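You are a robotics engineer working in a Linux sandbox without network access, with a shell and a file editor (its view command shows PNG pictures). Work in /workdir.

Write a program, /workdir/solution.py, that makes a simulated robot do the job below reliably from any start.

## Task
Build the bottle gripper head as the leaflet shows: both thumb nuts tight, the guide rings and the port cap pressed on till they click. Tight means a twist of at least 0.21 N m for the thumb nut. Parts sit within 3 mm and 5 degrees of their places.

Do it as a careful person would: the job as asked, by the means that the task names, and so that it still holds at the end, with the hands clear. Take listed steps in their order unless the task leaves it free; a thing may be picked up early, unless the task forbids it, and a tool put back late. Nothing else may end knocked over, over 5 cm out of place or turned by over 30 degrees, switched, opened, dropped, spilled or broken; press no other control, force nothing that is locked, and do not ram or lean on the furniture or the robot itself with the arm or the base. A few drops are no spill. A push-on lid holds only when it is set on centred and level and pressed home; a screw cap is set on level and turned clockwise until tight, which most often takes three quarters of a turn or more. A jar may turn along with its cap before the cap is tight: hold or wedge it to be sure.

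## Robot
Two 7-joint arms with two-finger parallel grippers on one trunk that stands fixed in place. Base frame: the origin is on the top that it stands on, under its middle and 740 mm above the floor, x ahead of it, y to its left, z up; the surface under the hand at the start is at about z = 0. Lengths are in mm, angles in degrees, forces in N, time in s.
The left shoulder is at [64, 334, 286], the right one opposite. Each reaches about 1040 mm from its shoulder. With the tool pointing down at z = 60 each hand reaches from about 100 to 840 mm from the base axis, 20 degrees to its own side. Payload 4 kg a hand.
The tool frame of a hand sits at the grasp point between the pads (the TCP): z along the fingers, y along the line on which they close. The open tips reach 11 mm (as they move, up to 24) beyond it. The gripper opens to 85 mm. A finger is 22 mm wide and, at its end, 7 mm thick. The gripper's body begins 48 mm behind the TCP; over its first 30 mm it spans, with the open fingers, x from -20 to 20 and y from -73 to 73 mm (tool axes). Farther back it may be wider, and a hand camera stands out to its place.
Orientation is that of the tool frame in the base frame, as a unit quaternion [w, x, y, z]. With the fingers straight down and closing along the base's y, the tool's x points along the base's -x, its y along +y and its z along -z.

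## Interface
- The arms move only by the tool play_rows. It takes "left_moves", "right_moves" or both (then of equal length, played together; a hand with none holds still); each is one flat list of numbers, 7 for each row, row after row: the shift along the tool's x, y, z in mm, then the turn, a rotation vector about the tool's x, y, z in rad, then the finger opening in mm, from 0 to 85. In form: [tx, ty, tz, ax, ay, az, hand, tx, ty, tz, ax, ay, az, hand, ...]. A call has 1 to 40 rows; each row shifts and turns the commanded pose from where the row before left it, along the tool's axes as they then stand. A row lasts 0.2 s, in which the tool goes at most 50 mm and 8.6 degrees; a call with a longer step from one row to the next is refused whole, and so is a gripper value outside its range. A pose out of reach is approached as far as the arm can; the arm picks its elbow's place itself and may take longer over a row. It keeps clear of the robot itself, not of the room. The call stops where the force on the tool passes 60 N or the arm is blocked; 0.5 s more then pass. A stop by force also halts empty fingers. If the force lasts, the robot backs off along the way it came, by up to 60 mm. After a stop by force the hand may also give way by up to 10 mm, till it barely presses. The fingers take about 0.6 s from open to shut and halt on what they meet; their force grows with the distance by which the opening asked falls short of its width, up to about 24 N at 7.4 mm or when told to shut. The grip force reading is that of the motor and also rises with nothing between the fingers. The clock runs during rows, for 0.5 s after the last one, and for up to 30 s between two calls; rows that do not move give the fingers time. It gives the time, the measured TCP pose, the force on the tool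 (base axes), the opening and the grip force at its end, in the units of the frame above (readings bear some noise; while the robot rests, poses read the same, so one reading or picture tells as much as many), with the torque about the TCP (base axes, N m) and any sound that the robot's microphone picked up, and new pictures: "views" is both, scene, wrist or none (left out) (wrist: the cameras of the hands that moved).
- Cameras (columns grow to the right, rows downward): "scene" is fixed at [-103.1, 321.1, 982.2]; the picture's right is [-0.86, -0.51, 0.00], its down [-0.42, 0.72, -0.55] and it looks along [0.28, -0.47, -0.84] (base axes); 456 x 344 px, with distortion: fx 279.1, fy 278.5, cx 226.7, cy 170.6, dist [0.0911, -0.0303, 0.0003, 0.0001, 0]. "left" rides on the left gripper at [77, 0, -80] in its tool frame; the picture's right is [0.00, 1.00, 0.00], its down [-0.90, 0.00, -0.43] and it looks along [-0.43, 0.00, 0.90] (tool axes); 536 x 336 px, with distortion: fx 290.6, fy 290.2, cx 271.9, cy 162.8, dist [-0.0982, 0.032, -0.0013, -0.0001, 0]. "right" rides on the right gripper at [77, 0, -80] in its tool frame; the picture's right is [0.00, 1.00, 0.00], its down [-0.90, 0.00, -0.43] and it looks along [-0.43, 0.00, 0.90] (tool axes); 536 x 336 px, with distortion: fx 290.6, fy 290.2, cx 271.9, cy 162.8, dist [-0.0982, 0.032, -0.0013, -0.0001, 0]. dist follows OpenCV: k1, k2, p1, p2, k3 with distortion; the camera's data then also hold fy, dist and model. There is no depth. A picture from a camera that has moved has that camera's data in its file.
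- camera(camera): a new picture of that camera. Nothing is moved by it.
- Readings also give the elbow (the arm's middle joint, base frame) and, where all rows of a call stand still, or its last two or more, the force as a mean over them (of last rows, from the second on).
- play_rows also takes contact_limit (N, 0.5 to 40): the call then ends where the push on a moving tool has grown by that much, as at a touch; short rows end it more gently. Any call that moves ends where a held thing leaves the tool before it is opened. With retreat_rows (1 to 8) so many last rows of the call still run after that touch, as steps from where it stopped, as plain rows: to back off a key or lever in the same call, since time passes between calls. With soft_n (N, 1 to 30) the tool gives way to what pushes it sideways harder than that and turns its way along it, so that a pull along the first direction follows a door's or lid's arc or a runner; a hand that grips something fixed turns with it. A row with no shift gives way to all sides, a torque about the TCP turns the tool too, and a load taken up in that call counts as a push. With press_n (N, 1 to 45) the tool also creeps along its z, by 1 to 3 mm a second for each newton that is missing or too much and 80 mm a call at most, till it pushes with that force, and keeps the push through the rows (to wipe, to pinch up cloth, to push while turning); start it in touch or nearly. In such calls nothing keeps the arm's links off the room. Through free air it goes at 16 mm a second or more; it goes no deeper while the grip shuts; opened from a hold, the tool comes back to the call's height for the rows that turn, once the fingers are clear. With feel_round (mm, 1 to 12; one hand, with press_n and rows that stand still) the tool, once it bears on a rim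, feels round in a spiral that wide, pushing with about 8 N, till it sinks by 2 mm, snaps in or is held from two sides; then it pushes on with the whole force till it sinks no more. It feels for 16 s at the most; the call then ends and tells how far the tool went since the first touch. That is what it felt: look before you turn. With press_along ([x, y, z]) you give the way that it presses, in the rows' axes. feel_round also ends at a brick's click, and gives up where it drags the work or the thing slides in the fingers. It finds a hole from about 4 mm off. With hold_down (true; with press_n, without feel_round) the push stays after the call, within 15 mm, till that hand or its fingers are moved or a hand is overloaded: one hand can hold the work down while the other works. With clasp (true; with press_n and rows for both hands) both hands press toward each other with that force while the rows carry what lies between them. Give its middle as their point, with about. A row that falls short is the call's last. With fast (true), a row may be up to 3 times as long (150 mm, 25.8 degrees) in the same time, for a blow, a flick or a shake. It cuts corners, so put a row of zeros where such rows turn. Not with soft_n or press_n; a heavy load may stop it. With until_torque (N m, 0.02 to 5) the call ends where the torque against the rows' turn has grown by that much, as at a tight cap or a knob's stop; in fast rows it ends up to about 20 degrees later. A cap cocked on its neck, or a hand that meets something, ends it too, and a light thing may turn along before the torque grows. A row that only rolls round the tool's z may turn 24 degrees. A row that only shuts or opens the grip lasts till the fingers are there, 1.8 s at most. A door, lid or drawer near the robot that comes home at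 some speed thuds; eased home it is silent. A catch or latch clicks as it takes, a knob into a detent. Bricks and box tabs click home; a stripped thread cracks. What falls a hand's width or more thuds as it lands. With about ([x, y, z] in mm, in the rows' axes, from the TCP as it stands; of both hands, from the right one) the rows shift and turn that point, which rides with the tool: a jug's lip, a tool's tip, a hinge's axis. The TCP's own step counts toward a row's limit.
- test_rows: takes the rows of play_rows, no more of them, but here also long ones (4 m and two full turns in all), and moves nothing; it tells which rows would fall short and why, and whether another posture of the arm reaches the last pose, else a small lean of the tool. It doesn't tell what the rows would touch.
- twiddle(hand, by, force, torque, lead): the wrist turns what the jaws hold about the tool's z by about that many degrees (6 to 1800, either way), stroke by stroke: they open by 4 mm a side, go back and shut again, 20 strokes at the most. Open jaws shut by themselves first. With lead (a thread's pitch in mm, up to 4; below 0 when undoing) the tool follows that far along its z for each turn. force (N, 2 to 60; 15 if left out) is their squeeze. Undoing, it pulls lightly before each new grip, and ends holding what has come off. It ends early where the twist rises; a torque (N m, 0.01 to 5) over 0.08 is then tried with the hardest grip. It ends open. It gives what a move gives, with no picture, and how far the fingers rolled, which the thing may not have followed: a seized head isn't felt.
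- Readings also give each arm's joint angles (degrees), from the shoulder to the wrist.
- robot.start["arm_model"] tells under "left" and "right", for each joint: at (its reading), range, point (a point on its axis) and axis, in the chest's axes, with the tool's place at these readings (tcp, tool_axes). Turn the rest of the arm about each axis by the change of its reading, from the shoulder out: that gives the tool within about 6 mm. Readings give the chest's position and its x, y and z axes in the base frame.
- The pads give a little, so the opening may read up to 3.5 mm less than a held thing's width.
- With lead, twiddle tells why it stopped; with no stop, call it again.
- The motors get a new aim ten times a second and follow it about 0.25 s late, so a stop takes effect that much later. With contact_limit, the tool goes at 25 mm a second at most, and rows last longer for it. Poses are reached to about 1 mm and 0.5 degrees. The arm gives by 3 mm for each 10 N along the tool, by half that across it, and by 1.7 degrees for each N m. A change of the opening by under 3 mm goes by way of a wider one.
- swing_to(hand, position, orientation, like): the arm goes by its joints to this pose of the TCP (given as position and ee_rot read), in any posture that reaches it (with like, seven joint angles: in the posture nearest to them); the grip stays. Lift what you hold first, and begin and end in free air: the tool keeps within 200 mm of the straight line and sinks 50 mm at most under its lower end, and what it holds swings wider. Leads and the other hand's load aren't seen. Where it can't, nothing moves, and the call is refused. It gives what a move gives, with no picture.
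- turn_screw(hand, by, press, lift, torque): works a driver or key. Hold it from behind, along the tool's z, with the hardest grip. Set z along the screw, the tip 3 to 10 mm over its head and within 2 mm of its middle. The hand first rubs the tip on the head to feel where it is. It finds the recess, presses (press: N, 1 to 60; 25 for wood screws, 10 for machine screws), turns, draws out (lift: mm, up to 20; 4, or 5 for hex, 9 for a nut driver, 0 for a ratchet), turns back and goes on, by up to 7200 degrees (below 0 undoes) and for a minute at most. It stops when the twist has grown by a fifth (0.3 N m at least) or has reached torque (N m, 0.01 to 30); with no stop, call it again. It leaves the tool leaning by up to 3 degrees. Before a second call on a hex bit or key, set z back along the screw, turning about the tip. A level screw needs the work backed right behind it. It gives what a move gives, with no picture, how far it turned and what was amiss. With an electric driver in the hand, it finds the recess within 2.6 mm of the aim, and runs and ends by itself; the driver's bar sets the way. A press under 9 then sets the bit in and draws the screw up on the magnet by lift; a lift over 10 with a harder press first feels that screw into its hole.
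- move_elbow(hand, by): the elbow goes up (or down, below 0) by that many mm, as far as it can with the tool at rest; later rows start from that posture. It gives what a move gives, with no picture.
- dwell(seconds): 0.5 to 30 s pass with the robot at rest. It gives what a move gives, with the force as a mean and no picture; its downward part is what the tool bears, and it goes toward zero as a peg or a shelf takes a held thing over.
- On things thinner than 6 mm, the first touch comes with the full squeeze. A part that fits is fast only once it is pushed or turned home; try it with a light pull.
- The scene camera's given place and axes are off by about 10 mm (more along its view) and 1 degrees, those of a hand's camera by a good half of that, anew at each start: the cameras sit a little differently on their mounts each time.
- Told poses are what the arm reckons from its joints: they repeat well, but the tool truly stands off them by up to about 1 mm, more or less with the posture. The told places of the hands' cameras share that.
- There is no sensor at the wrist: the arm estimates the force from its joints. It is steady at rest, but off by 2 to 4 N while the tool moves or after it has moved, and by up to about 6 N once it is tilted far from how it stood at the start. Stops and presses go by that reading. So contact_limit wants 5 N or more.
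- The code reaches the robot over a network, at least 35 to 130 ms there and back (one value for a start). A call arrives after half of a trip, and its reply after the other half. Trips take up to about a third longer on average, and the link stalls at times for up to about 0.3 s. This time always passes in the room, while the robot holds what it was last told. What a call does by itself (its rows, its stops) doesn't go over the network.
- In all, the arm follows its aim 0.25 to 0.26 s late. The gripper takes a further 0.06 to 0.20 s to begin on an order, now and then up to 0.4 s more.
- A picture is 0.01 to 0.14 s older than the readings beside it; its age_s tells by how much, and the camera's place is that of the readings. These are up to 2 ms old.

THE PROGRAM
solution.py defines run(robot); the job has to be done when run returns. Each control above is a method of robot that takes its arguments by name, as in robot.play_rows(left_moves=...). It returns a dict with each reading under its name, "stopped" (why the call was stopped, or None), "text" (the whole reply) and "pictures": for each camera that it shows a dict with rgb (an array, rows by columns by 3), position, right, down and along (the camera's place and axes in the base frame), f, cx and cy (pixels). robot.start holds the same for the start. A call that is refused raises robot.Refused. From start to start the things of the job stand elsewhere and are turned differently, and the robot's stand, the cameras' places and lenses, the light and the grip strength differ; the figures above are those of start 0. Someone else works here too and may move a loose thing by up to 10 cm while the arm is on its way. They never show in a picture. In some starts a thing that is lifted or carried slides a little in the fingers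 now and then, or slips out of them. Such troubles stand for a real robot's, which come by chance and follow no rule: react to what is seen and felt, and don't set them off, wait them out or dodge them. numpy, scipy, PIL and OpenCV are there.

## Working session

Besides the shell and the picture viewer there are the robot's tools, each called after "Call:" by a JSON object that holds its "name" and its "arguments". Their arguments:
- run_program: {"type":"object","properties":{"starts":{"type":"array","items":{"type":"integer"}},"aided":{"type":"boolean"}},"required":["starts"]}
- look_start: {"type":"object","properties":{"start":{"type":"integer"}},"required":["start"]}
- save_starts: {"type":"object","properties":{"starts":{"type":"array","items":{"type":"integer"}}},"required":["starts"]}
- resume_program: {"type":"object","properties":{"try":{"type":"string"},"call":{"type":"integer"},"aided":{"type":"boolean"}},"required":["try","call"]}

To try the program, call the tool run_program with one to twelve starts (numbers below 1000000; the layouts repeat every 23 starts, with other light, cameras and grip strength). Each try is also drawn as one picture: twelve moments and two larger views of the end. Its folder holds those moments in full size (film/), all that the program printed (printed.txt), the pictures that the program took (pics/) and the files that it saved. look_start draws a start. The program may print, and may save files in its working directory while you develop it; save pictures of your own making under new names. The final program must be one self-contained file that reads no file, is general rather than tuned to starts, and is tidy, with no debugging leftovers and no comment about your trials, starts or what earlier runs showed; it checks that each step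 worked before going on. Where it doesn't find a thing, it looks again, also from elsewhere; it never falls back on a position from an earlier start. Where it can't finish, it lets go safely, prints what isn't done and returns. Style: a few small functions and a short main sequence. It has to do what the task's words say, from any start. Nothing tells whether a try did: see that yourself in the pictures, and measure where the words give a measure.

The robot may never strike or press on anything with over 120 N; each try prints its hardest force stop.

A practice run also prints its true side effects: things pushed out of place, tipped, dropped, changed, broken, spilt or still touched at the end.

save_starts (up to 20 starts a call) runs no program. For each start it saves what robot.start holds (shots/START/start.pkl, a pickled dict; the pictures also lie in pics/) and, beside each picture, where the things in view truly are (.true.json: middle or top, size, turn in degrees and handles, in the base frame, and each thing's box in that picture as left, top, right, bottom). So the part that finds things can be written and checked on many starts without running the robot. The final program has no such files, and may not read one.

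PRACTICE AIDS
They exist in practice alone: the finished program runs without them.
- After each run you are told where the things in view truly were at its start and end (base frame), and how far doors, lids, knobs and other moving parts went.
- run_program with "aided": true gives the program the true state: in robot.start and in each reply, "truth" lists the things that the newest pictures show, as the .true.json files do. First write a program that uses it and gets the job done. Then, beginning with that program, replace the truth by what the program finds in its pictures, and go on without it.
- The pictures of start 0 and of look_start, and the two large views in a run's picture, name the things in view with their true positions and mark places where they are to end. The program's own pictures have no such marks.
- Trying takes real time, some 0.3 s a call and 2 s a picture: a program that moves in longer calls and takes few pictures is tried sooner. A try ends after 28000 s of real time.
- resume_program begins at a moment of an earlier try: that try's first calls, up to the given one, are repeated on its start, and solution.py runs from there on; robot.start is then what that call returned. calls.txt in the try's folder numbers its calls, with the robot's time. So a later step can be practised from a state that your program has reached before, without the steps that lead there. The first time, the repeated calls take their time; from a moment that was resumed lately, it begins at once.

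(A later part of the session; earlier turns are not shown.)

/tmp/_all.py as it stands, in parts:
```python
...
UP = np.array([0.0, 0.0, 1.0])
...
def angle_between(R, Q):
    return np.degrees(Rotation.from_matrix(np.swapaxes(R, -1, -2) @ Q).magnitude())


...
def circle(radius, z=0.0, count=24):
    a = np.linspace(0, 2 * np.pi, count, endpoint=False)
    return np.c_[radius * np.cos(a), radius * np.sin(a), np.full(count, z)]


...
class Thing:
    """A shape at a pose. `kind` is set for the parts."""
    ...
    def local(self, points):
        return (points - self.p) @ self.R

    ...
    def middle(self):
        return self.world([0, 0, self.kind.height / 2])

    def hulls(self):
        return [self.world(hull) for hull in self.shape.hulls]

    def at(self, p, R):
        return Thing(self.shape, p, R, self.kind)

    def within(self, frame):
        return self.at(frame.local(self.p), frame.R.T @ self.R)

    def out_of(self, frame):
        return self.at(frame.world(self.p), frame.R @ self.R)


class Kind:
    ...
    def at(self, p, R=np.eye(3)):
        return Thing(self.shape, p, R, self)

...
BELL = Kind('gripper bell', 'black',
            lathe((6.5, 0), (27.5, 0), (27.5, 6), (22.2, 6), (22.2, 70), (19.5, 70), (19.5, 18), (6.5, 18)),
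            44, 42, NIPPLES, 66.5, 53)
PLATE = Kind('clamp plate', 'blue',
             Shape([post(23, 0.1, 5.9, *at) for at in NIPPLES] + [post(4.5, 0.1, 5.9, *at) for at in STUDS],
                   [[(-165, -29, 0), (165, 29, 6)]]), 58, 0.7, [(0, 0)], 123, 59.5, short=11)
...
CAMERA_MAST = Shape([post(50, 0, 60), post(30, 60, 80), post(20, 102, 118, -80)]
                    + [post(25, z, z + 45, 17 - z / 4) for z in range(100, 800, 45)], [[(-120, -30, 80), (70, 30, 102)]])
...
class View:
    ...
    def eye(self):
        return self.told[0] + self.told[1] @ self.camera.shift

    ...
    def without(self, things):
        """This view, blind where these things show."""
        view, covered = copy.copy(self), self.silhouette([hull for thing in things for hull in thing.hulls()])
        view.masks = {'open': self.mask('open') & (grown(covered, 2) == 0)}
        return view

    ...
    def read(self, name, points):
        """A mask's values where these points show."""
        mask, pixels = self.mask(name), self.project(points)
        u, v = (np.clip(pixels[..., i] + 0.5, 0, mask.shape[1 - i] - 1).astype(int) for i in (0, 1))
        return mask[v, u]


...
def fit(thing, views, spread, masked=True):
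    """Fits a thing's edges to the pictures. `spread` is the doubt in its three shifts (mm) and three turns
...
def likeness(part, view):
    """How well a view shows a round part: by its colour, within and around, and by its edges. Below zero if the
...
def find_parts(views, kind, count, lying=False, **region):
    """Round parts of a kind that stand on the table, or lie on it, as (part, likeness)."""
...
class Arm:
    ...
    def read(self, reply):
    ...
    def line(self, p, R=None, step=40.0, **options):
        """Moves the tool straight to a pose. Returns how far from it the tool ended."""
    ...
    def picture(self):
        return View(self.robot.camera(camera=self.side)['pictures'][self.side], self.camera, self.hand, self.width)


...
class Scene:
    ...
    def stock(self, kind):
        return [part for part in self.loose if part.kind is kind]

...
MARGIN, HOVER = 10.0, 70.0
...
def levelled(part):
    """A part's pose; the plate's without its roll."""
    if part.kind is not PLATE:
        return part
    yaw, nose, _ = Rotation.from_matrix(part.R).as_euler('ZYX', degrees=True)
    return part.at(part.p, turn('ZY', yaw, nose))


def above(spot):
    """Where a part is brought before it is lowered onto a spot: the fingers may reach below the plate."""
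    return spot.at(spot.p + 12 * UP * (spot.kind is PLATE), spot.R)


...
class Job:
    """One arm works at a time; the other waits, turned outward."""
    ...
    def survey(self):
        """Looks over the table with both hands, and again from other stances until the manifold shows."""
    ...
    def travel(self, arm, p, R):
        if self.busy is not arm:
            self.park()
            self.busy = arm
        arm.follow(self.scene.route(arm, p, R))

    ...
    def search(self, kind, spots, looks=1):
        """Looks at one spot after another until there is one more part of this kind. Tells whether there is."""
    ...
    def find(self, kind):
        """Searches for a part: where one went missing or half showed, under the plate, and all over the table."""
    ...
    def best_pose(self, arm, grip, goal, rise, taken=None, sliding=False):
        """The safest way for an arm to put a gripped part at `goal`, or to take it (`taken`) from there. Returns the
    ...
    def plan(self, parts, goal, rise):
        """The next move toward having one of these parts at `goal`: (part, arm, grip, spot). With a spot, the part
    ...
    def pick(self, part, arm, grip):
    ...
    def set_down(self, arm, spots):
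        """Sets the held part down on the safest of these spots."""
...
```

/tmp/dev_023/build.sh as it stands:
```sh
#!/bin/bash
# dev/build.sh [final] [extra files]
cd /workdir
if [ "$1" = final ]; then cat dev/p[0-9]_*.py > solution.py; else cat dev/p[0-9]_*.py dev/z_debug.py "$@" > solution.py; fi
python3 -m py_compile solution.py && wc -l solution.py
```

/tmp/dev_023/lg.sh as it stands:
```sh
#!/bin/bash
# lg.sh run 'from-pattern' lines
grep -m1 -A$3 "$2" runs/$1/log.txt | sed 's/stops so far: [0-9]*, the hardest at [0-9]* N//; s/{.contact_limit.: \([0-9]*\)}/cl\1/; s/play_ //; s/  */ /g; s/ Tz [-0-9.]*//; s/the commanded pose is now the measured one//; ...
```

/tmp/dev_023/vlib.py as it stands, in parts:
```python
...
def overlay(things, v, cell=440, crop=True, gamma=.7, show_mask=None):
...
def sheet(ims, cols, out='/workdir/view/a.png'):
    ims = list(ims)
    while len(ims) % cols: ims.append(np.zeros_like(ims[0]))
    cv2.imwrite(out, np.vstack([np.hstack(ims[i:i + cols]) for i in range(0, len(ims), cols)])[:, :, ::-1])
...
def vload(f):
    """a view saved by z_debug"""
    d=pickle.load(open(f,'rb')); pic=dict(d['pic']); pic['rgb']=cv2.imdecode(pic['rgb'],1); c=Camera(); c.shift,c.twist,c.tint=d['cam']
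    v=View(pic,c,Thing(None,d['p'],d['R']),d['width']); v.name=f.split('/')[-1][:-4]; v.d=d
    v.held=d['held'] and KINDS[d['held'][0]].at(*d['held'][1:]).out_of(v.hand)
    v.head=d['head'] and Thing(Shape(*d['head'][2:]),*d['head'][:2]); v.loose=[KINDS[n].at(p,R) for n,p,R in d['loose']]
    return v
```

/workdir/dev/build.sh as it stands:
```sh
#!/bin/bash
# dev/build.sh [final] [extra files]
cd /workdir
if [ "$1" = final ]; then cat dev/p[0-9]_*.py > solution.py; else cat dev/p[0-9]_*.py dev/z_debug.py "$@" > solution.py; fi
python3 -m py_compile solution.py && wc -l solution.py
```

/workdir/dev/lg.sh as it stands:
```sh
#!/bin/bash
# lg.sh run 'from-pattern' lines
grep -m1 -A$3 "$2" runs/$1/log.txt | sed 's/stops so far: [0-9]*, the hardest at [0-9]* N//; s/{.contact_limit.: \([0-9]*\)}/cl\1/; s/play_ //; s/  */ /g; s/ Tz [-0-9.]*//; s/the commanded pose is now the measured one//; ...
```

```bash
cd /workdir && dev/lg.sh 029_start9 "#479" 125 170 | grep -v "picture\|in mount" | sed 's/ j3 [-0-9]*//'
```

```text
 944.4 fit in inspect <guide ring [264.7 282.1 115. ] [-89.9 0. 0. ]> moved [0.5 0.5 1. ] share 0.80
 944.4 MOUNT (guide ring, [ 82.5 0. 115. ])
 944.4 plan -> (<guide ring [199.9 245.3 0. ]>, right, <guide ring [-2.3 19.2 34.4] [180. 14. 180.]>, None) cpu 19.7
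 944.4 PICK (<guide ring [199.9 245.3 0. ]>, right, <guide ring [-2.3 19.2 34.4] [180. 14. 180.]>)
 966.5 #480 r 3 [ 58.4 -689.5 398.2] [90.2 -0.1 0.1] w 25.6 F [-1.1 -0.1 -0.3] f0 
 971.2 #481 l 17 [ 61.7 690.7 400.5] [-90.3 -0.2 -0. ] w 64.8 F [ 0.9 -0.8 -0.1] f0 
 980.0 #482 r 37 [178.5 245.2 102.8] [-109.8 -13.9 -0. ] w 25.6 F [0.2 1.4 0.6] f0 
 980.0 fit in confirm <guide ring [199.9 245.3 0. ]> moved [ 1.3 -1.6 0. ] share 0.91
 982.5 #484 r 1 cl10 [181.1 244.4 69.4] [-110.4 -13.9 -0.1] w 25.6 F [-0.3 0.8 1. ] f0 
 984.5 #485 r 1 cl8 [181.6 244.4 33.7] [-109.8 -13.8 -0. ] w 25.6 F [-0.1 0.3 1.4] f0 
 986.6 #486 r 3 [181.6 244.7 33.8] [-109.8 -14. 0.1] w 13.6 F [-0.4 1.4 1.7] f30 
 987.7 #487 r 3 [181.7 248. 74.9] [-109.8 -15. 0.2] w 0.0 F [-1. 1.3 4.8] f24 STOP stopped in row 3 (right hand): the held thing left the tool; 
 987.7 TROUBLE in pick a guide ring slipped out of the fingers
 987.7 SEARCH (guide ring, ([202. 247.4 41.2], [202. 247.4 41.2]))
 989.5 #488 r 3 [178.4 246.1 71.8] [-109.7 -14.6 0.2] w 84.8 F [-4.7 0.8 -0.7] f0 heard: pop
 995.8 #489 r 23 [222.8 240.6 234.8] [-20. -10.1 0.1] w 85.2 F [-0.3 0.7 -0.9] f0 
 997.3 #490 r 1 [219.5 241.1 232.8] [-20. -10.1 0.1] w 85.2 F [-0.7 0.3 -0.8] f0 
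1000.6 #492 r 13 [222.6 283.9 230.7] [-120.2 5.5 0.3] w 85.2 F [ 0.6 -0.3 -1. ] f0 
1000.6 search -> True cpu 3.1
1000.6 plan -> (<guide ring [355.5 164. 0. ]>, right, <guide ring [ 4.5 0. 28.5] [180. -7. 180.]>, None) cpu 0.7
1000.6 PICK (<guide ring [355.5 164. 0. ]>, right, <guide ring [ 4.5 0. 28.5] [180. -7. 180.]>)
1005.6 #494 r 3 [222.5 283.8 230.6] [-120. 5.4 0.3] w 64.4 F [ 0.6 -0.5 -1.3] f0 
1008.6 #495 r 12 [354.8 164.6 99.1] [169.9 6.9 -0.3] w 64.4 F [0.6 1. 0.5] f0 
1008.6 fit in confirm <guide ring [355.5 164. 0. ]> moved [ 0.2 -0.1 0. ] share 0.81
1011.6 #497 r 1 cl10 [353.6 163.3 63.2] [170. 7.1 0.3] w 64.4 F [0.2 0.4 1.1] f0 
1013.5 #498 r 1 cl8 [356.2 165. 31.3] [170. 6.8 -0.4] w 64.8 F [-0.6 -0.2 5. ] f1 
1014.7 #499 r 3 [356.2 165.1 31.2] [170. 6.7 -0.6] w 64.8 F [-0.6 -0.2 4.7] f1 
1015.8 #500 r 3 [354.8 163.9 97.2] [169.9 7.1 0.2] w 64.4 F [-1.1 1.4 0.1] f0 
1015.8 TROUBLE in pick the fingers did not get a guide ring
1015.8 SEARCH (guide ring, ([355.7 163.9 0. ], [355.7 163.9 0. ]))
1017.2 #501 r 3 [354.6 164.1 96.2] [169.9 7.2 0.3] w 85.2 F [-1.4 1.5 0.2] f0 
1020.3 #502 r 13 [347.8 147.5 234.5] [-119.6 -10. -0.1] w 85.2 F [-0.8 -0.2 -0.3] f0 
1024.2 #504 r 16 [374.9 127.5 230.4] [119.7 4.5 0.2] w 85.2 F [-0.8 0. 0.3] f0 
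1024.2 search -> True cpu 1.2
1024.2 plan -> (<guide ring [355.3 164.4 0. ]>, right, <guide ring [ 4.5 0. 28.5] [180. -7. 180.]>, None) cpu 0.9
1024.2 PICK (<guide ring [355.3 164.4 0. ]>, right, <guide ring [ 4.5 0. 28.5] [180. -7. 180.]>)
1027.9 #506 r 3 [374.9 127.3 230.1] [119.8 4.5 0.2] w 64.4 F [-1.2 0.2 0.5] f0 
1030.7 #507 r 11 [354.8 165. 99.2] [179.9 7.1 -0.3] w 64.4 F [-0.5 -0.1 -0.2] f0 
1030.7 fit in confirm <guide ring [355.3 164.4 0. ]> moved [ 0.4 -0.5 0. ] share 0.80
1033.2 #509 r 1 cl10 [354.8 164.1 63.7] [179.9 6.7 0. ] w 64.4 F [-1. 0.4 -1.9] f0 
1035.1 #510 r 1 cl8 [354.2 163.8 29. ] [180. 7.2 0. ] w 64.4 F [-1.8 -0.5 -0.7] f0 
1036.5 #511 r 3 [354.6 163.6 29.1] [180. 7.1 0. ] w 54.8 F [-1.7 -0.1 -0.6] f30 
1037.6 #512 r 3 [354.8 164.1 99.2] [-179.9 7.1 -0. ] w 54.8 F [0.1 1.7 0.2] f30 
1037.6 INSERT (right, [ 82.5 0. 115. ])
1040.4 #513 r 11 [264.8 116.2 207.2] [-120.1 7.4 -0. ] w 54.8 F [-0.6 1.1 0.2] f30 
1040.4 fit in check_grip <guide ring [265.3 117.1 178.1] [59.9 0.3 0. ]> moved [ 0.3 -1.2 -0.1] [-0.2 -2.3 0. ] share 0.67
1040.4 fit in measure_head <thing [264.9 199.6 0. ] [-89.9 0. 0. ]> moved [0.7 0.5 0. ] [ 0. 0. -0.1] share 0.63
1041.7 #515 r 1 [264.5 115.4 181.3] [-119.6 6.7 0.1] w 54.8 F [-0.6 0.1 -0.3] f30 
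1042.4 #516 r 1 [265.1 115.4 156.4] [-120. 7.1 -0. ] w 54.8 F [-0.7 -0.1 -0.5] f30 
1043.2 #517 r 1 [265.3 115. 156.2] [-120. 7.1 -0. ] w 54.8 F [-0.4 0.2 -0.4] f30 
1044.5 #518 r 4 cl8 [264. 115.5 150.6] [-120. 7.3 0. ] w 54.8 F [-1.2 -0.6 1.7] f30 STOP 
1061.7 #519 r 3 {'press_n': 10, 'feel_round': 3} [265.9 115.8 148.7] [-121.2 7.4 -0.5] w 54.8 F [-7.3 -2.2 8.8] f30 the right tool went since the first touch: [1.3
1062.9 #520 r 2 cl8 [266. 116.1 147.8] [-121.2 7. -0.4] w 54.8 F [-0.4 0.6 0.1] f29 STOP 
1065.0 #521 r 8 {'press_n': 25} [266.1 118.1 136.8] [-121.2 6.7 -0.3] w 54.8 F [-1.2 -1.8 17.6] f29 
1066.4 #522 r 4 [264.9 113.9 197.7] [-120. 7.5 -0.3] w 54.8 F [-1.4 -0.8 -1.1] f29 
1066.4 TROUBLE in insert a guide ring did not go on
1066.4 SET_DOWN (right, (<guide ring [400. 120. 0.]>, <guide ring [160. 0. 0.]>, <guide ring [320. -40. 0.]>, <guide ring [400. 280. 0.]>, <guide ring [ 240. -120. 0.]>))
1068.8 #523 r 8 [320.3 -41.6 99.1] [-100.2 7.3 0. ] w 54.8 F [0.6 0.1 0.2] f29 
1071.8 #524 r 2 cl10 [319.7 -41. 37.3] [-99.7 7.1 0.3] w 54.8 F [-0.4 0.1 -0.8] f28 
1073.0 #525 r 3 cl6 [320.2 -41.2 28.1] [-100.2 6.8 -0.1] w 54.8 F [-0.3 0.1 -0.6] f28 
1074.5 #526 r 3 [320.1 -41.1 28.1] [-100.2 6.8 -0.1] w 64.8 F [-0.4 0.4 -0.2] f0 
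1075.7 #527 r 3 [319.8 -41.6 99.4] [-100.2 6.7 -0.1] w 64.8 F [-1.7 0.7 -1.3] f0 
1075.7 plan -> (<guide ring [320. -40. 0.]>, right, <guide ring [ 0. 0. 27.7] [180. 0. 180.]>, None) cpu 0.6
1075.7 PICK (<guide ring [320. -40. 0.]>, right, <guide ring [ 0. 0. 27.7] [180. 0. 180.]>)
1077.6 #528 r 3 [320. -41.2 98.6] [-100.2 6.9 -0.2] w 64.8 F [-1.5 0.5 -1.1] f0 
1080.0 #529 r 9 [319.8 -39.5 97.3] [-79.8 0.1 0.1] w 64.8 F [-1.1 1.5 0.5] f0 
1080.0 fit in confirm <guide ring [320. -40. 0.]> moved [ 1.1 -0.4 0. ] share 0.43
1083.5 #531 r 1 cl10 [320.6 -40.4 62.7] [-79.8 0.1 0.1] w 64.8 F [-0.4 1.3 0.2] f0 
1085.4 #532 r 1 cl8 [321.2 -40.4 27.4] [-80.3 0.2 0.1] w 64.8 F [-0.8 0. 1. ] f0 
1086.8 #533 r 3 [321.2 -40.5 27.5] [-80.2 -0.2 -0.1] w 54.8 F [-1. 0.6 1.3] f30 
1087.9 #534 r 3 [321.3 -40.1 98.1] [-80. 0.1 0.2] w 54.8 F [-0.8 0.7 -0.2] f30 
1087.9 INSERT (right, [ 82.5 0. 115. ])
1090.1 #535 r 8 [265.6 116.5 204.6] [-70. -0. -0.2] w 54.8 F [ 0.1 0.8 -0.1] f30 
1090.1 fit in check_grip <guide ring [265.5 116.5 177.1] [10.1 -0. -0.1]> moved [ 1.2 -2.5 0.9] [ 0.1 0. -0. ] share 0.63
1090.1 fit in measure_head <thing [265.4 199. 0. ] [-90. 0. 0.]> moved [-0.4 0.7 0. ] [0. 0. 0.1] share 0.61
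1091.5 #537 r 1 [266.3 117.2 181.6] [-70. -0.1 -0.1] w 54.8 F [0. 0. 0.7] f30 
1092.4 #538 r 1 [266.1 116.5 154.6] [-70.1 -0.5 -0.5] w 54.8 F [-0.4 -0.3 0.2] f30 
1093.2 #539 r 1 [266.6 117.5 154.2] [-70. -0.1 -0.3] w 54.8 F [ 0. -0.4 0. ] f30 
1094.5 #540 r 4 cl8 [265.9 117. 149. ] [-70.5 -0.3 0.2] w 54.8 F [-0.1 0.5 -0.1] f30 STOP 
1111.7 #541 r 3 {'press_n': 10, 'feel_round': 3} [267. 116.9 146.8] [-71.7 -0.4 -0.2] w 54.8 F [-5.3 0.8 6. ] f30 the right tool went since the first touch: [0.9, 
1112.8 #542 r 2 cl8 [266.7 117.2 146.9] [-71.2 -0.3 -0.4] w 54.8 F [-1.8 0.9 1.8] f30 STOP 
1115.0 #543 r 8 {'press_n': 25} [266.1 118.5 136. ] [-71.3 -0.4 -0.2] w 54.4 F [-3.3 -2.3 17.3] f29 
1116.3 #544 r 4 [267. 115.4 196.8] [-70.3 -0. -0.2] w 54.4 F [-1.8 0.5 -0.1] f29 
1116.3 TROUBLE in insert a guide ring did not go on
1116.3 SET_DOWN (right, (<guide ring [400. 120. 0.]>, <guide ring [160. 0. 0.]>, <guide ring [320. -40. 0.]>, <guide ring [400. 280. 0.]>, <guide ring [160. 120. 0.]>))
1119.0 #545 r 10 [399.3 281.2 98.4] [-89.7 -0.2 -0.2] w 54.4 F [-0.6 -0.2 0.6] f29 
1122.2 #546 r 2 cl10 [400.3 279.6 34.6] [-90.6 -0.1 -0.2] w 54.4 F [ 0.3 -0.3 1.3] f28 
1123.4 #547 r 3 cl6 [400.4 280. 26.4] [-90.1 -0.1 -0.2] w 54.4 F [0.1 0.4 0.2] f29 
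1124.9 #548 r 3 [400.3 280. 26.3] [-90.1 -0.1 -0.2] w 64.4 F [0. 0.5 0.1] f0 
1126.1 #549 r 3 [399.1 279.6 96.9] [-90. -0.2 -0.2] w 64.4 F [-0.5 1.3 -0.9] f0 
1126.1 plan -> (<guide ring [400. 280. 0.]>, right, <guide ring [ 0. 0. 27.7] [180. 0. 180.]>, None) cpu 0.7
1126.1 PICK (<guide ring [400. 280. 0.]>, right, <guide ring [ 0. 0. 27.7] [180. 0. 180.]>)
1128.1 #550 r 3 [399.6 279.7 96.5] [-90.1 -0.2 -0.2] w 64.4 F [-0.4 1.1 -0.8] f0 
1132.9 #551 r 20 [399.8 280.4 97. ] [-179.7 -0. -0.1] w 64.4 F [-1.5 -0.1 -0.8] f0 
1132.9 fit in confirm <guide ring [400. 280. 0.]> moved [ 1.7 -1.5 0. ] share 0.45
1136.3 #553 r 1 cl10 [401.7 278.2 63.5] [179.8 0. -0.1] w 64.4 F [-0.8 1. 0.4] f0 
1138.5 #554 r 1 cl8 [401.7 278.5 27.3] [179.8 0. -0.1] w 64.4 F [-0.2 1.1 0.1] f0 
1140.0 #555 r 3 [401.7 278.5 27.6] [179.8 0. -0.1] w 54.8 F [-0.4 1.4 0. ] f30 
1141.3 #556 r 3 [401. 278.4 97.1] [-179.5 0.1 0.2] w 54.8 F [-0.4 0.1 0.3] f29 
1141.3 INSERT (right, [ 82.5 0. 115. ])
1146.0 #557 r 20 [266.5 117.2 206.7] [-80.3 -0.3 0. ] w 54.8 F [-0.3 0.5 0.3] f30 
1146.0 fit in check_grip <guide ring [266.5 117.3 179.1] [99.9 -0.3 -0.1]> moved [-1.9 -1.1 0.3] [ 0.4 0.1 -0. ] share 0.66
1146.0 fit in measure_head <thing [266.1 199.4 0. ] [-89.9 0. 0. ]> moved [ 0.5 -0.2 0. ] [ 0. 0. -0.1] share 0.61
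1147.2 #559 r 1 [265.6 117.4 180.5] [-80.3 0.1 -0.2] w 54.8 F [-0.1 0.8 -1.3] f30 
1148.2 #560 r 1 [265.8 115.7 154. ] [-80.3 0.1 -0.2] w 54.8 F [-1.4 0.9 -0.5] f30 
1149.0 #561 r 1 [266.3 116.7 154.3] [-80. 0.4 0. ] w 54.8 F [-1.5 0.3 -0.8] f29 
1150.3 #562 r 4 cl8 [265.8 117.3 150.4] [-80. 0.2 -0. ] w 54.8 F [-1. 1.2 -0.8] f30 STOP 
1167.5 #563 r 3 {'press_n': 10, 'feel_round': 3} [267.4 116.1 147.1] [-80.6 -0.1 -0.6] w 54.8 F [-5.2 -0.9 6.3] f30 the right tool went since the first touch: [1.4
1168.6 #564 r 2 cl8 [267. 115.9 147.2] [-80.8 -0. -0.5] w 54.8 F [-1. 0.1 0. ] f30 STOP 
1170.8 #565 r 8 {'press_n': 25} [266.2 117.3 138.6] [-80.7 -0.4 -0.4] w 54.4 F [-3.4 -3.4 20.9] f30 
1172.1 #566 r 4 [267. 115.2 194.7] [-80.2 0.2 -0.4] w 54.4 F [-0.8 0.5 -0.5] f29 
1172.1 TROUBLE in insert a guide ring did not go on
1172.1 SET_DOWN (right, (<guide ring [400. 120. 0.]>, <guide ring [160. 0. 0.]>, <guide ring [320. -40. 0.]>, <guide ring [400. 280. 0.]>, <guide ring [160. 120. 0.]>))
```

```bash
cd /workdir && f() { sed 's/stops so far: [0-9]*, the hardest at [0-9]* N//; s/{.contact_limit.: \([0-9]*\)}/cl\1/; s/play_ //; s/  */ /g; s/ Tz [-0-9.]*//; s/the commanded pose is now the measured one//; s/ \[0\. 0\. 0\.\]//g' | cut -c1-${1:-200}; }; for k in 5 7; do grep -B5 -A3 REFUSED runs/029_start$k/log.txt | f; echo; done; grep -B22 -A30 -m1 "TROUBLE in insert" runs/029_start17/log.txt | grep -v "in mount" | f 180; grep "SEARCH\|FIND\|MOUNT\|plan ->" runs/029_start8/log.txt | f 200
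```

```text
 448.6 #223 l 18 [214.5 402.6 110.8] [-79.8 22.2 -0.5] w 40.1 F [-0.1 -1. 0.4] j3 25 f0 
 449.4 #224 l 1 cl8 [214.6 400.4 110.8] [-80.2 21.8 0.1] w 40.1 F [-0.2 -1.2 0.3] j3 25 f0 
 450.9 #225 l 3 [214.7 400.4 110.9] [-80.2 21.8 0.3] w 27.1 F [ 0.8 -0.9 0.8] j3 25 f37 
 454.9 #226 l 17 [218. 395. 110.4] [143.5 22. -0.1] w 27.1 F [-2.7 3.9 -1.5] j3 -2 f37 
 456.7 #227 l 3 [218. 395. 110.3] [143.3 22. 0. ] w 40.3 F [ 0.1 -0.2 -1.3] j3 -2 f0 
 456.7 REFUSED play_rows Refused('row 1 steps farther than a row can; nothing moved')
 456.7 TROUBLE in tighten a move was refused (row 1 steps farther than a row can; nothing moved)
 456.7 TIGHTEN ([-147. 0. 65.5])
 458.1 #228 l 3 [218. 395. 110.3] [143.3 22. 0. ] w 40.3 F [ 0.1 0. -1.2] j3 -2 f0 

 645.5 #294 l 26 [252.9 34.6 106.8] [-111.8 -0. 0.2] w 40.0 F [0. 0.1 0. ] j3 8 f0 
 646.2 #295 l 1 cl8 [253.8 35.9 106.8] [-112.4 -0. 0.2] w 40.0 F [-0.1 0.1 -0.7] j3 8 f0 
 647.7 #296 l 3 [253.3 35.8 107.9] [-112.4 -0. 0.2] w 27.2 F [ 0.4 -0.3 1.5] j3 8 f32 
 653.3 #297 l 25 [252.2 34.6 107.7] [47.4 -0.3 -0. ] w 27.2 F [-3.3 -2.7 -0.1] j3 -48 f32 
 655.0 #298 l 3 [252.2 34.5 107.7] [47.3 -0.3 -0. ] w 40.3 F [ 0.8 -0.3 -0.5] j3 -48 f0 
 655.0 REFUSED play_rows Refused('row 1 steps farther than a row can; nothing moved')
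 655.0 TROUBLE in tighten a move was refused (row 1 steps farther than a row can; nothing moved)
 655.0 TIGHTEN ([147. 0. 65.5])
 656.4 #299 l 3 [252.2 34.5 107.7] [47.3 -0.3 -0. ] w 40.3 F [ 1.3 -0.2 -0.9] j3 -48 f0 

 782.8 PICK (<rubber liner [214.6 -66.1 0. ]>, left, <rubber liner [ 0. 0. 60.5] [180. 0. 180.]>)
 784.9 #361 l 3 [264.8 82.3 216.6] [70.2 0.3 -0. ] w 46.7 F [-0.5 0.2 -1.4] j3 -82 f0 
 789.0 #362 l 17 [215.1 -66.3 130.6] [179.9 -0.2 -0.1] w 46.7 F [ 0.1 -0.2 -0.6] j3 -35 f0 
 789.0 picture v054 #363 pick
 789.0 fit in confirm <rubber liner [214.6 -66.1 0. ]> moved [-0. 0.1 0. ] share 0.41
 791.2 #364 l 1 cl10 [214.4 -65.7 95.2] [179.9 -0.2 -0.1] w 46.4 F [1.4 0.4 0.6] j3 -33 f0 
 794.0 #365 l 1 cl8 [214.7 -66.7 61.4] [-179.7 0.1 0.3] w 46.7 F [ 2. 0.7 -1.8] j3 -31 f0 
 795.4 #366 l 3 [214.7 -66.7 61.3] [-179.7 0.1 0.3] w 36.5 F [2.8 1.6 0.1] j3 -31 f21 
 798.0 #367 l 2 cl15 [164.2 -65.8 63.6] [179.8 0.3 -0.1] w 36.5 F [ 1.3 0.4 -0.4] j3 -30 f21 
 799.2 #368 l 3 [164.8 -66.4 133.9] [179.9 -0.1 -0.2] w 36.5 F [ 0.3 1. -1.9] j3 -36 f21 
 799.2 INSERT (left, [82.5 0. 71.5])
 800.9 #369 l 5 [263.9 -81.6 239. ] [170.6 0.2 0.6] w 36.5 F [-0.3 0.5 -0.5] j3 -42 f21 
 800.9 picture v055 #370 insert
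 800.9 fit in check_grip <rubber liner [263.6 -82.2 177.7] [-9.7 0.1 -0.2]> moved [1.9 0.2 1.9] [-0.4 -2.2 -0. ] share 0.67
 800.9 fit in measure_head <thing [264.1 -0.5 0. ] [-90.3 0. 0. ]> moved [-0.2 0.2 0. ] [0. 0. 0.1] share 0.67
 802.1 #371 l 1 [263.5 -83. 214.3] [169.6 -0.2 0.2] w 36.5 F [0.2 1.8 0.1] j3 -41 f20 
 802.9 #372 l 1 [264.5 -82.7 188.4] [170.5 0.3 0.1] w 36.5 F [ 1.6 1.9 -0.8] j3 -39 f21 
 803.7 #373 l 1 [264.6 -82.3 188.3] [170. -0.1 0.3] w 36.5 F [ 2.1 1.8 -0.4] j3 -40 f21 
 805.3 #374 l 11 cl8 [262.9 -82.9 180.3] [170. -0.1 0.3] w 36.5 F [ 1.9 -1.3 -2.7] j3 -39 f21 STOP 
 820.0 #375 l 3 {'press_n': 10, 'feel_round': 3} [263.8 -82.4 171.2] [169.4 0.1 0.6] w 36.5 F [ 0. -0.5 0.5] j3 -38 f20 STOP the left tool went since the first touch: [-0.3, 0.8, -
 821.2 #376 l 6 cl8 [263.5 -82.5 170.7] [169.4 0.2 0.6] w 36.5 F [-2.2 -0.2 -0.4] j3 -38 f20 STOP 
 822.6 #377 l 4 [264.6 -82.8 238.7] [169.9 0. 0.8] w 36.5 F [ 1.5 1.6 -2.7] j3 -39 f20 
 822.6 TROUBLE in insert a rubber liner did not go on
 822.6 SET_DOWN (left, (<rubber liner [360. -40. 0.]>, <rubber liner [ 360. -200. 0.]>, <rubber liner [ 240. -240. 0.]>, <rubber liner [160. -80. 0.]>, <rubber liner [400. 80. 0.]>
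 824.9 #378 l 8 [400.1 81.2 133.1] [150.7 0.1 -0.2] w 36.5 F [-0.6 0.3 1.1] j3 -40 f20 
 828.1 #379 l 2 cl10 [399.8 80.4 69. ] [150.1 0.4 0.3] w 36.5 F [ 2.4 0.7 -1. ] j3 -35 f20 
 829.3 #380 l 3 cl6 [400.1 80.4 59.9] [150.1 -0.3 0.5] w 36.5 F [ 1.5 -0.4 -1.8] j3 -34 f20 
 830.9 #381 l 3 [400.2 80.5 60. ] [150.6 -0.3 0.5] w 46.4 F [ 0. 0.7 -0.4] j3 -34 f0 
 832.9 #382 l 3 [400. 81. 129.1] [150.6 -0.1 0.4] w 46.4 F [ 3.1 -1.5 -2.4] j3 -39 f0 
 832.9 plan -> (<rubber liner [400. 80. 0.]>, left, <rubber liner [ 8.1 0. 61.1] [180. -7. 180.]>, None) cpu 0.8
 832.9 PICK (<rubber liner [400. 80. 0.]>, left, <rubber liner [ 8.1 0. 61.1] [180. -7. 180.]>)
 835.1 #383 l 3 [400.2 80.6 129.5] [150.6 -0.2 0.4] w 46.4 F [ 2.2 -0.7 -1.2] j3 -39 f0 
 837.7 #384 l 6 [400.2 80. 132.5] [159.5 7. 0.3] w 46.4 F [ 0.7 -0.3 -0.8] j3 -38 f0 
 837.7 picture v056 #385 pick
 837.7 fit in confirm <rubber liner [400. 80. 0.]> moved [0.2 1.4 0. ] share 0.29
 837.7 TROUBLE in confirm a rubber liner is no longer where it was seen
 837.7 TROUBLE in pick a rubber liner is no longer where it was seen
 837.7 SEARCH (rubber liner, ([400. 80. 0.], [400. 80. 0.]))
 839.6 #386 l 3 [400.2 80. 132.3] [159.5 7. 0.3] w 85.1 F [ 1.2 0.5 -1.6] j3 -38 f0 
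 843.8 #387 l 18 [322.9 14.5 211.5] [40. 20.1 0.5] w 85.1 F [-0.1 0.7 -1.2] j3 -65 f0 
 843.8 picture v057 #388 search
 848.4 #389 l 19 [381.4 80.4 233.8] [179.9 -10.3 0.2] w 85.1 F [ 1.5 1.8 -1.3] j3 -37 f0 
 848.4 picture v058 #390 search
 848.4 search -> True cpu 0.9
 848.4 plan -> (<rubber liner [408.8 75.7 0. ]>, left, <rubber liner [ 0. 0. 60.5] [180. 0. 180.]>, None) cpu 0.7
 848.4 PICK (<rubber liner [408.8 75.7 0. ]>, left, <rubber liner [ 0. 0. 60.5] [180. 0. 180.]>)
 851.8 #391 l 3 [381.5 80.4 233.7] [-180. -10.2 0.3] w 47.4 F [ 1.7 1.7 -1.5] j3 -37 f0 
 855.8 #392 l 17 [408.1 76. 130.7] [70. 0.1 0.2] w 47.4 F [ 1.4 -1. -0.8] j3 -60 f0 
 855.8 picture v059 #393 pick
 855.8 fit in confirm <rubber liner [408.8 75.7 0. ]> moved [-0.5 -0.3 0. ] share 0.73
 858.2 #394 l 1 cl10 [408.9 75.4 95.1] [70. 0.1 0.2] w 47.4 F [-0.4 -0.9 -0.2] j3 -56 f0 
 860.2 #395 l 1 cl8 [407.8 75.6 60. ] [70. -0.1 -0.2] w 47.4 F [ 0.6 0.1 -0.6] j3 -52 f0 
 861.8 #396 l 3 [408. 75.2 60.7] [70. -0. -0.3] w 36.5 F [1. 1.1 0. ] j3 -52 f21 
 60.3 MOUNT (buffer ring, [ 0 0 45])
 60.3 plan -> (<buffer ring [114.6 -60.7 0. ]>, right, <buffer ring [ 3.8 0. 25.6] [180. -7. 180.]>, None) cpu 1.4
 115.4 MOUNT (buffer ring, [-82.5 0. 45. ])
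 115.4 plan -> (<buffer ring [82. 42.2 0. ]>, right, <buffer ring [ 5.9 0. 26. ] [180. -14. 180.]>, None) cpu 0.5
 138.6 MOUNT (buffer ring, [82.5 0. 45. ])
 138.6 FIND (buffer ring)
 138.6 SEARCH (buffer ring, ())
 138.6 plan -> (<clamp plate [254.5 86.1 15. ] [170.8 0.3 0.5]>, right, <clamp plate [ 0. 0. 20.2] [180. 0. 180.]>, <clamp plate [ 480. -360. 0.]>) cpu 6.2
 168.3 SEARCH (buffer ring, [[254.5 86.1 15. ]
 174.4 plan -> (<buffer ring [210.7 90.1 0. ]>, right, <buffer ring [ 3.8 0. 25.6] [180. -7. 180.]>, None) cpu 0.5
 196.7 MOUNT (gripper bell, [ 0 0 53])
 196.7 plan -> (<gripper bell [-122.1 -167.5 0. ]>, right, <gripper bell [ 8.8 0. 65.1] [180. -7. 180.]>, None) cpu 0.7
 224.2 MOUNT (gripper bell, [-82.5 0. 53. ])
 224.2 plan -> (<gripper bell [ 272.8 -272.1 0. ]>, left, <gripper bell [ 0. 0. 64.5] [180. 0. 180.]>, None) cpu 0.4
 262.1 MOUNT (gripper bell, [82.5 0. 53. ])
 262.1 FIND (gripper bell)
 262.1 SEARCH (gripper bell, ([-132.3 -470.7 0. ], [-86.4 495.7 0. ]))
 283.7 plan -> (<clamp plate [ 480. -360. 0.]>, right, <clamp plate [ 0. 0. 21.] [180. 0. 180.]>, <clamp plate [360. 120. 0.]>) cpu 5.5
 309.7 SEARCH (clamp plate, ([344.7 98.8 102.8], [344.7 98.8 102.8]))
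 318.5 FIND (gripper bell)
 318.5 SEARCH (gripper bell, ([344.7 98.8 102.8], [-132.1 -470.9 0. ], [-78.2 491.2 0. ]))
 341.4 plan -> (<clamp plate [338.5 89.8 10.8] [-0.1 -3.5 -1.3]>, right, <clamp plate [ 0. 0. 19.8] [180. 0. 180.]>, <clamp plate [ 560. -240. 0.] [135. 0. 0.]>) cpu 6.8
 373.2 SEARCH (clamp plate, ([ 560. -239.5 37.3], [ 560. -239.5 37.3]))
 381.1 FIND (gripper bell)
 381.1 SEARCH (gripper bell, ([344.7 98.8 102.8], [ 560. -239.5 37.3], [-132.5 -470.5 0. ], [-86.3 495.8 0. ]))
 404.9 plan -> (<clamp plate [ 563.2 -236.9 0.6] [134.8 0.2 -0.2]>, right, <clamp plate [ 3.7 0. 21.3] [180. -7. 180.]>, <clamp plate [ 400. -360. 0.]>) cpu 6.4
 438.8 SEARCH (gripper bell, [[ 563.2 -236.9 0.6]
 452.6 SEARCH (gripper bell, ([400 0 0], [ 400 -250 0], [150 0 0], [650 0 0], [400 250 0], [ 150 -250 0], [ 650 -250 0], [150 250 0]))
```

```bash
cd /workdir && f() { sed 's/stops so far: [0-9]*, the hardest at [0-9]* N//; s/{.contact_limit.: \([0-9]*\)}/cl\1/; s/play_ //; s/  */ /g; s/ Tz [-0-9.]*//; s/the commanded pose is now the measured one//; s/ \[0\. 0\. 0\.\]//g' | cut -c1-${1:-200}; }; for r in 021 023; do grep "SEARCH\|FIND\|plan ->\|TROUBLE" runs/${r}_start8/log.txt | grep -i "bell" | f 200; done; cat > /tmp/a.py <<'EOF'
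exec(open('dev/vlib.py').read())
ims=[]
b=BELL.at([-119,11,0])
for f in sorted(glob.glob('runs/029_start8/v*.pkl')):
    v=vload(f)
    if v.read('open',b.middle()):
        vv=v.without([Thing(CAMERA_MAST,[0,0,0])])
        print(v.name,v.d['tag'],v.eye.round(),'open',vv.read('open',b.middle()),'like %.2f %.2f'%(likeness(b,v),likeness(b,vv)), [ (t.kind.name,t.p.round()) for t in v.loose if t.kind is BELL])
        ims.append(overlay([b,Thing(CAMERA_MAST,[0,0,0])],v,cell=536,crop=False))
sheet(ims[:9],3)
EOF
python3 /tmp/a.py
```

```text
 212.6 plan -> (<gripper bell [-122.5 -168.8 0. ]>, right, <gripper bell [ 8.8 0. 65.1] [180. -7. 180.]>, None) cpu 0.6
 238.2 plan -> (<gripper bell [ 272.3 -272.7 0. ]>, left, <gripper bell [ 0. 0. 64.5] [180. 0. 180.]>, None) cpu 0.4
 273.2 FIND (gripper bell)
 273.2 SEARCH (gripper bell, ([-141. -478.6 0. ], [ -80.2 -480.9 0. ]))
 309.6 SEARCH (gripper bell, [[ 480. -360. 0.]
 322.3 SEARCH (gripper bell, ([400 0 0], [ 400 -250 0], [150 0 0], [650 0 0], [400 250 0], [ 150 -250 0], [ 650 -250 0], [150 250 0]))
 366.6 plan -> (<gripper bell [-119.2 11.5 0. ]>, left, <gripper bell [10.3 0. 68.1] [180. -22. 180.]>, None) cpu 9.6
v003 survey [425.  72. 499.] open False like 0.00 0.00 []
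v014 survey [422. -71. 498.] open False like 0.22 0.00 []
v063 search [-63. 188. 250.] open True like 0.62 0.71 []
v069 search [248. 677. 262.] open True like 0.00 0.00 []
v073 search [-280.  -62.  253.] open True like 0.55 0.66 []
v074 search [ 297. -624.  251.] open True like 0.00 0.00 []
v079 search [306. 632. 262.] open True like 0.00 0.00 []
```

View /workdir/view/a.png

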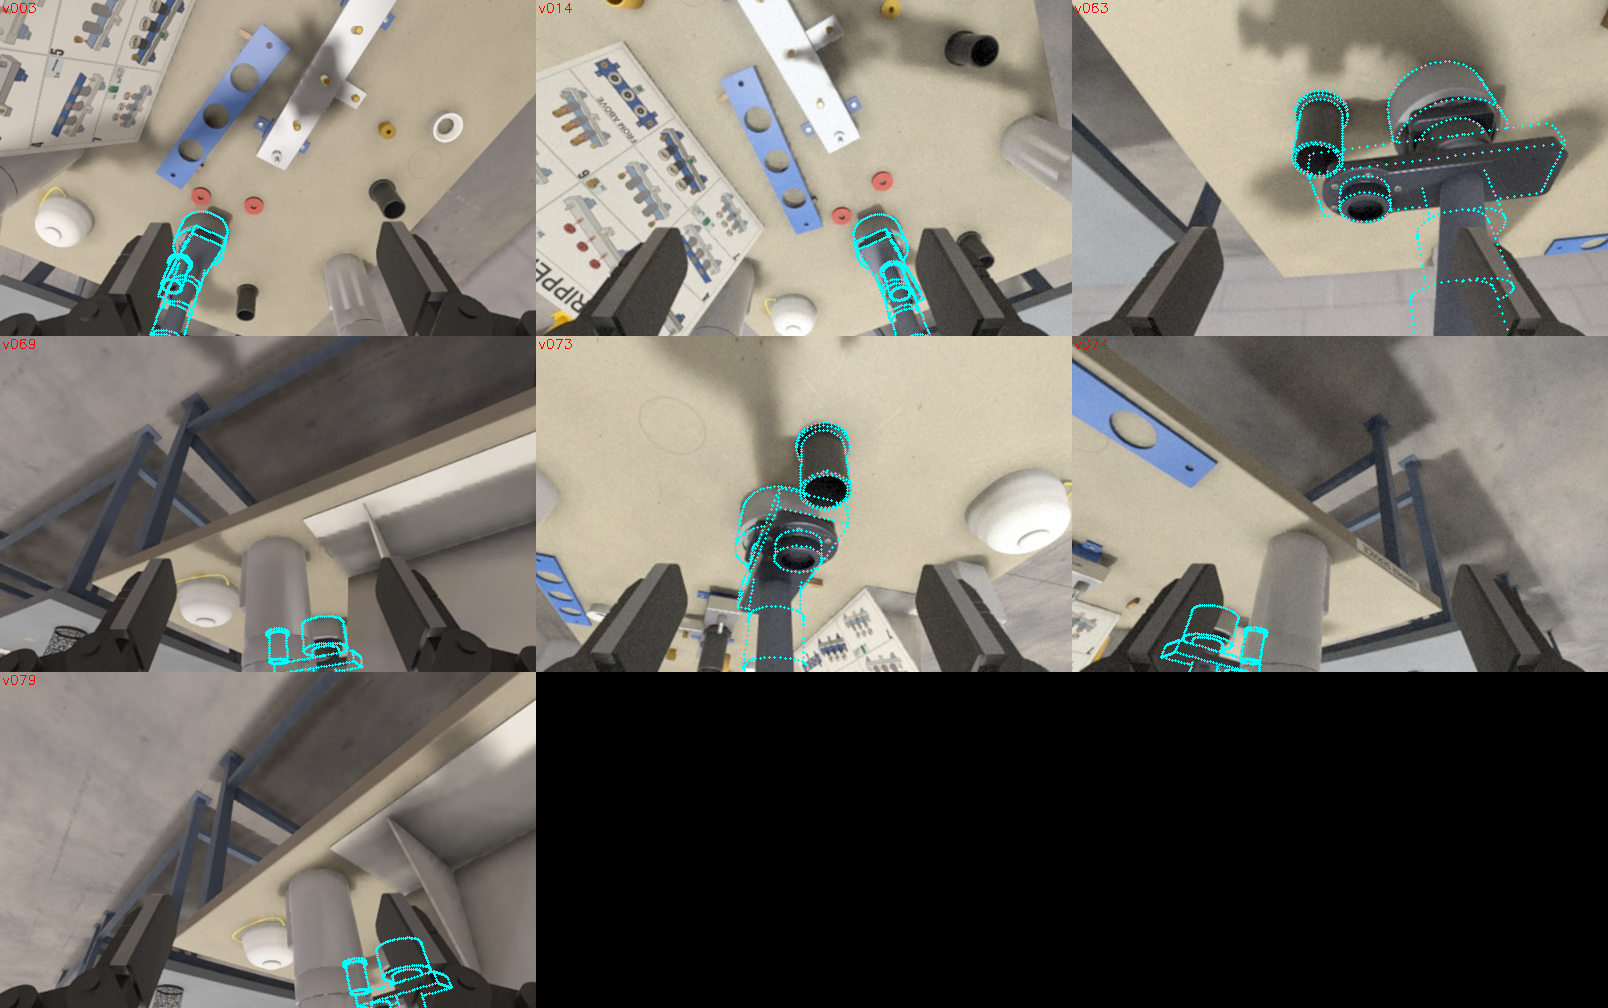

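```bash
cd /workdir && grep -n "v063\|v073" -B3 runs/029_start8/log.txt | cut -c1-150 | head; cat > /tmp/a.py <<'EOF'
exec(open('dev/vlib.py').read())
for n,mid in ((63,(-100,0)),(73,(-100,0))):
    v=vload(f'runs/029_start8/v{n:03d}.pkl'); vv=v.without([Thing(CAMERA_MAST,[0,0,0]),v.head])
    for count in (4,12):
        print(n,count,[(p.p[:2].round(),round(s,2)) for p,s in find_parts([vv],BELL,count,middle=mid,half=(300,300))])
    r=22; b=np.array([-119,11,0]); pts=b+np.vstack([circle(x) for x in (15.4,18.7,29)])
    print([ (vv.read('open',pts+z*UP).reshape(3,-1).mean(1), vv.read('black',pts+z*UP).reshape(3,-1).mean(1)) for z in (17.5,63)])
EOF
python3 /tmp/a.py
```

```text
325- 493.1    #233 r play_ 1  [ 440.4 -514.4  230.7] [160.1   4.9   0. ] w 85.1 F [-0.2  1.1  0.9] Tz -0.11 j3 -47 f0  
326- 493.1    picture v062 #234 search
327- 499.3    #235 r play_ 26  [-82.3  98.7 210.8] [-99.9  20.4   0. ] w 85.1 F [0.3 1.  0.8] Tz 0.1 j3 -61 f0  
328: 499.3    picture v063 #236 search
--
415- 651.3    picture v072 #320 search
416- 658.7    #321 r play_ 27  [-193.1  -31.5  208. ] [19.8 20.6 -0.2] w 85.1 F [-1.   0.6  0.1] Tz 0.06 j3 -146 f0  
417- 659.5    #322 r play_ 1  [-194.   -34.2  212.4] [19.8 19.6 -0. ] w 85.1 F [-1.3 -0.5 -0.3] Tz 0.0 j3 -146 f0  
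418: 659.5    picture v073 #323 search
63 4 [(array([-321.,   42.]), np.float64(0.12)), (array([-112.,   25.]), np.float64(0.26)), (array([-116.,   16.]), np.float64(0.53)), (array([-282.,   93.]), np.float64(0.03))]
63 12 [(array([-321.,   42.]), np.float64(0.12)), (array([-112.,   26.]), np.float64(0.27)), (array([-116.,   16.]), np.float64(0.5)), (array([-283.,   92.]), np.float64(0.04)), (array([-313.,  -52.]), np.float64(0.0)), (array([-296.,  -54.]), np.float64(0.0)), (array([-295.,  -50.]), np.float64(0.0)), (array([-281.,  -83.]), np.float64(0.12)), (array([-277.,  -79.]), np.float64(0.09)), (array([-273.,  -74.]), np.float64(0.1)), (array([-269.,  -70.]), np.float64(0.09))]
[(array([1., 1., 1.]), array([1.  , 1.  , 0.75])), (array([0.5 , 0.54, 0.62]), array([0.5 , 0.54, 0.25]))]
73 4 [(array([-127.,    6.]), np.float64(0.33))]
73 12 [(array([-127.,    6.]), np.float64(0.32))]
[(array([1., 1., 1.]), array([1.  , 1.  , 0.79])), (array([0.75, 0.71, 0.62]), array([0.75, 0.71, 0.33]))]
```

```bash
cd /workdir && cat > /tmp/x1.py <<'EOF'

def _plate():
    t=[o for o in (_S['last'].get('truth') or []) if 'plate' in o['name']]
    return (t[0]['centre'], t[0].get('tilt'), t[0]['foot_top_z']) if t else None
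def _run(robot):
    global BRUSH
    job=Job(robot); job.survey(); sc=job.scene; res=[]
    for cycle in range(4):
        try:
            if not sc.stock(PLATE): job.find(PLATE)
            plate=sc.stock(PLATE)[0]
            BRUSH = 1.7 + 7*(plate.hulls()[0][:,2].min()>10)
            part,arm,grip,spot=job.plan([plate],None,0)
            job.pick(part,arm,grip); t0=_S['t']; res.append(f'\n[{BRUSH:.0f} w{arm.width:.1f} z{part.p[2]:.0f}]')
            grip=levelled(arm.held.out_of(arm.hand)).within(arm.hand)
            c,hand,*_=job.best_pose(arm,grip,above(spot),HOVER)
            job.travel(arm,hand.p+HOVER*UP,hand.R)
            for i in range(6):
                v=arm.picture(); p=arm.held.out_of(arm.hand); seen,share=fit(p,[v],[2,2,2,2,2,0.5])
                res.append('%.0fs:%.1f/%.0f'%(_S['t']-t0,p.local(seen.p)[2],angle_between(p.R,seen.R)))
                for d in ([30,0,60],[-30,0,60],[0,0,0]):
                    arm.line(hand.p+HOVER*UP+d,hand.R,step=20)
            job.set_down(arm,[spot])
        except Trouble as t:
            res.append('%s@%.0f'%('SLIP' if 'slipped' in str(t) else t,_S['t']-t0))
            if t.lost: job.hunches.append(t.lost.p); job.search(t.lost.kind,2*[t.lost.p],looks=2)
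    print(' '.join(res))
EOF
dev/build.sh /tmp/x1.py
```

```text
1329 solution.py
```

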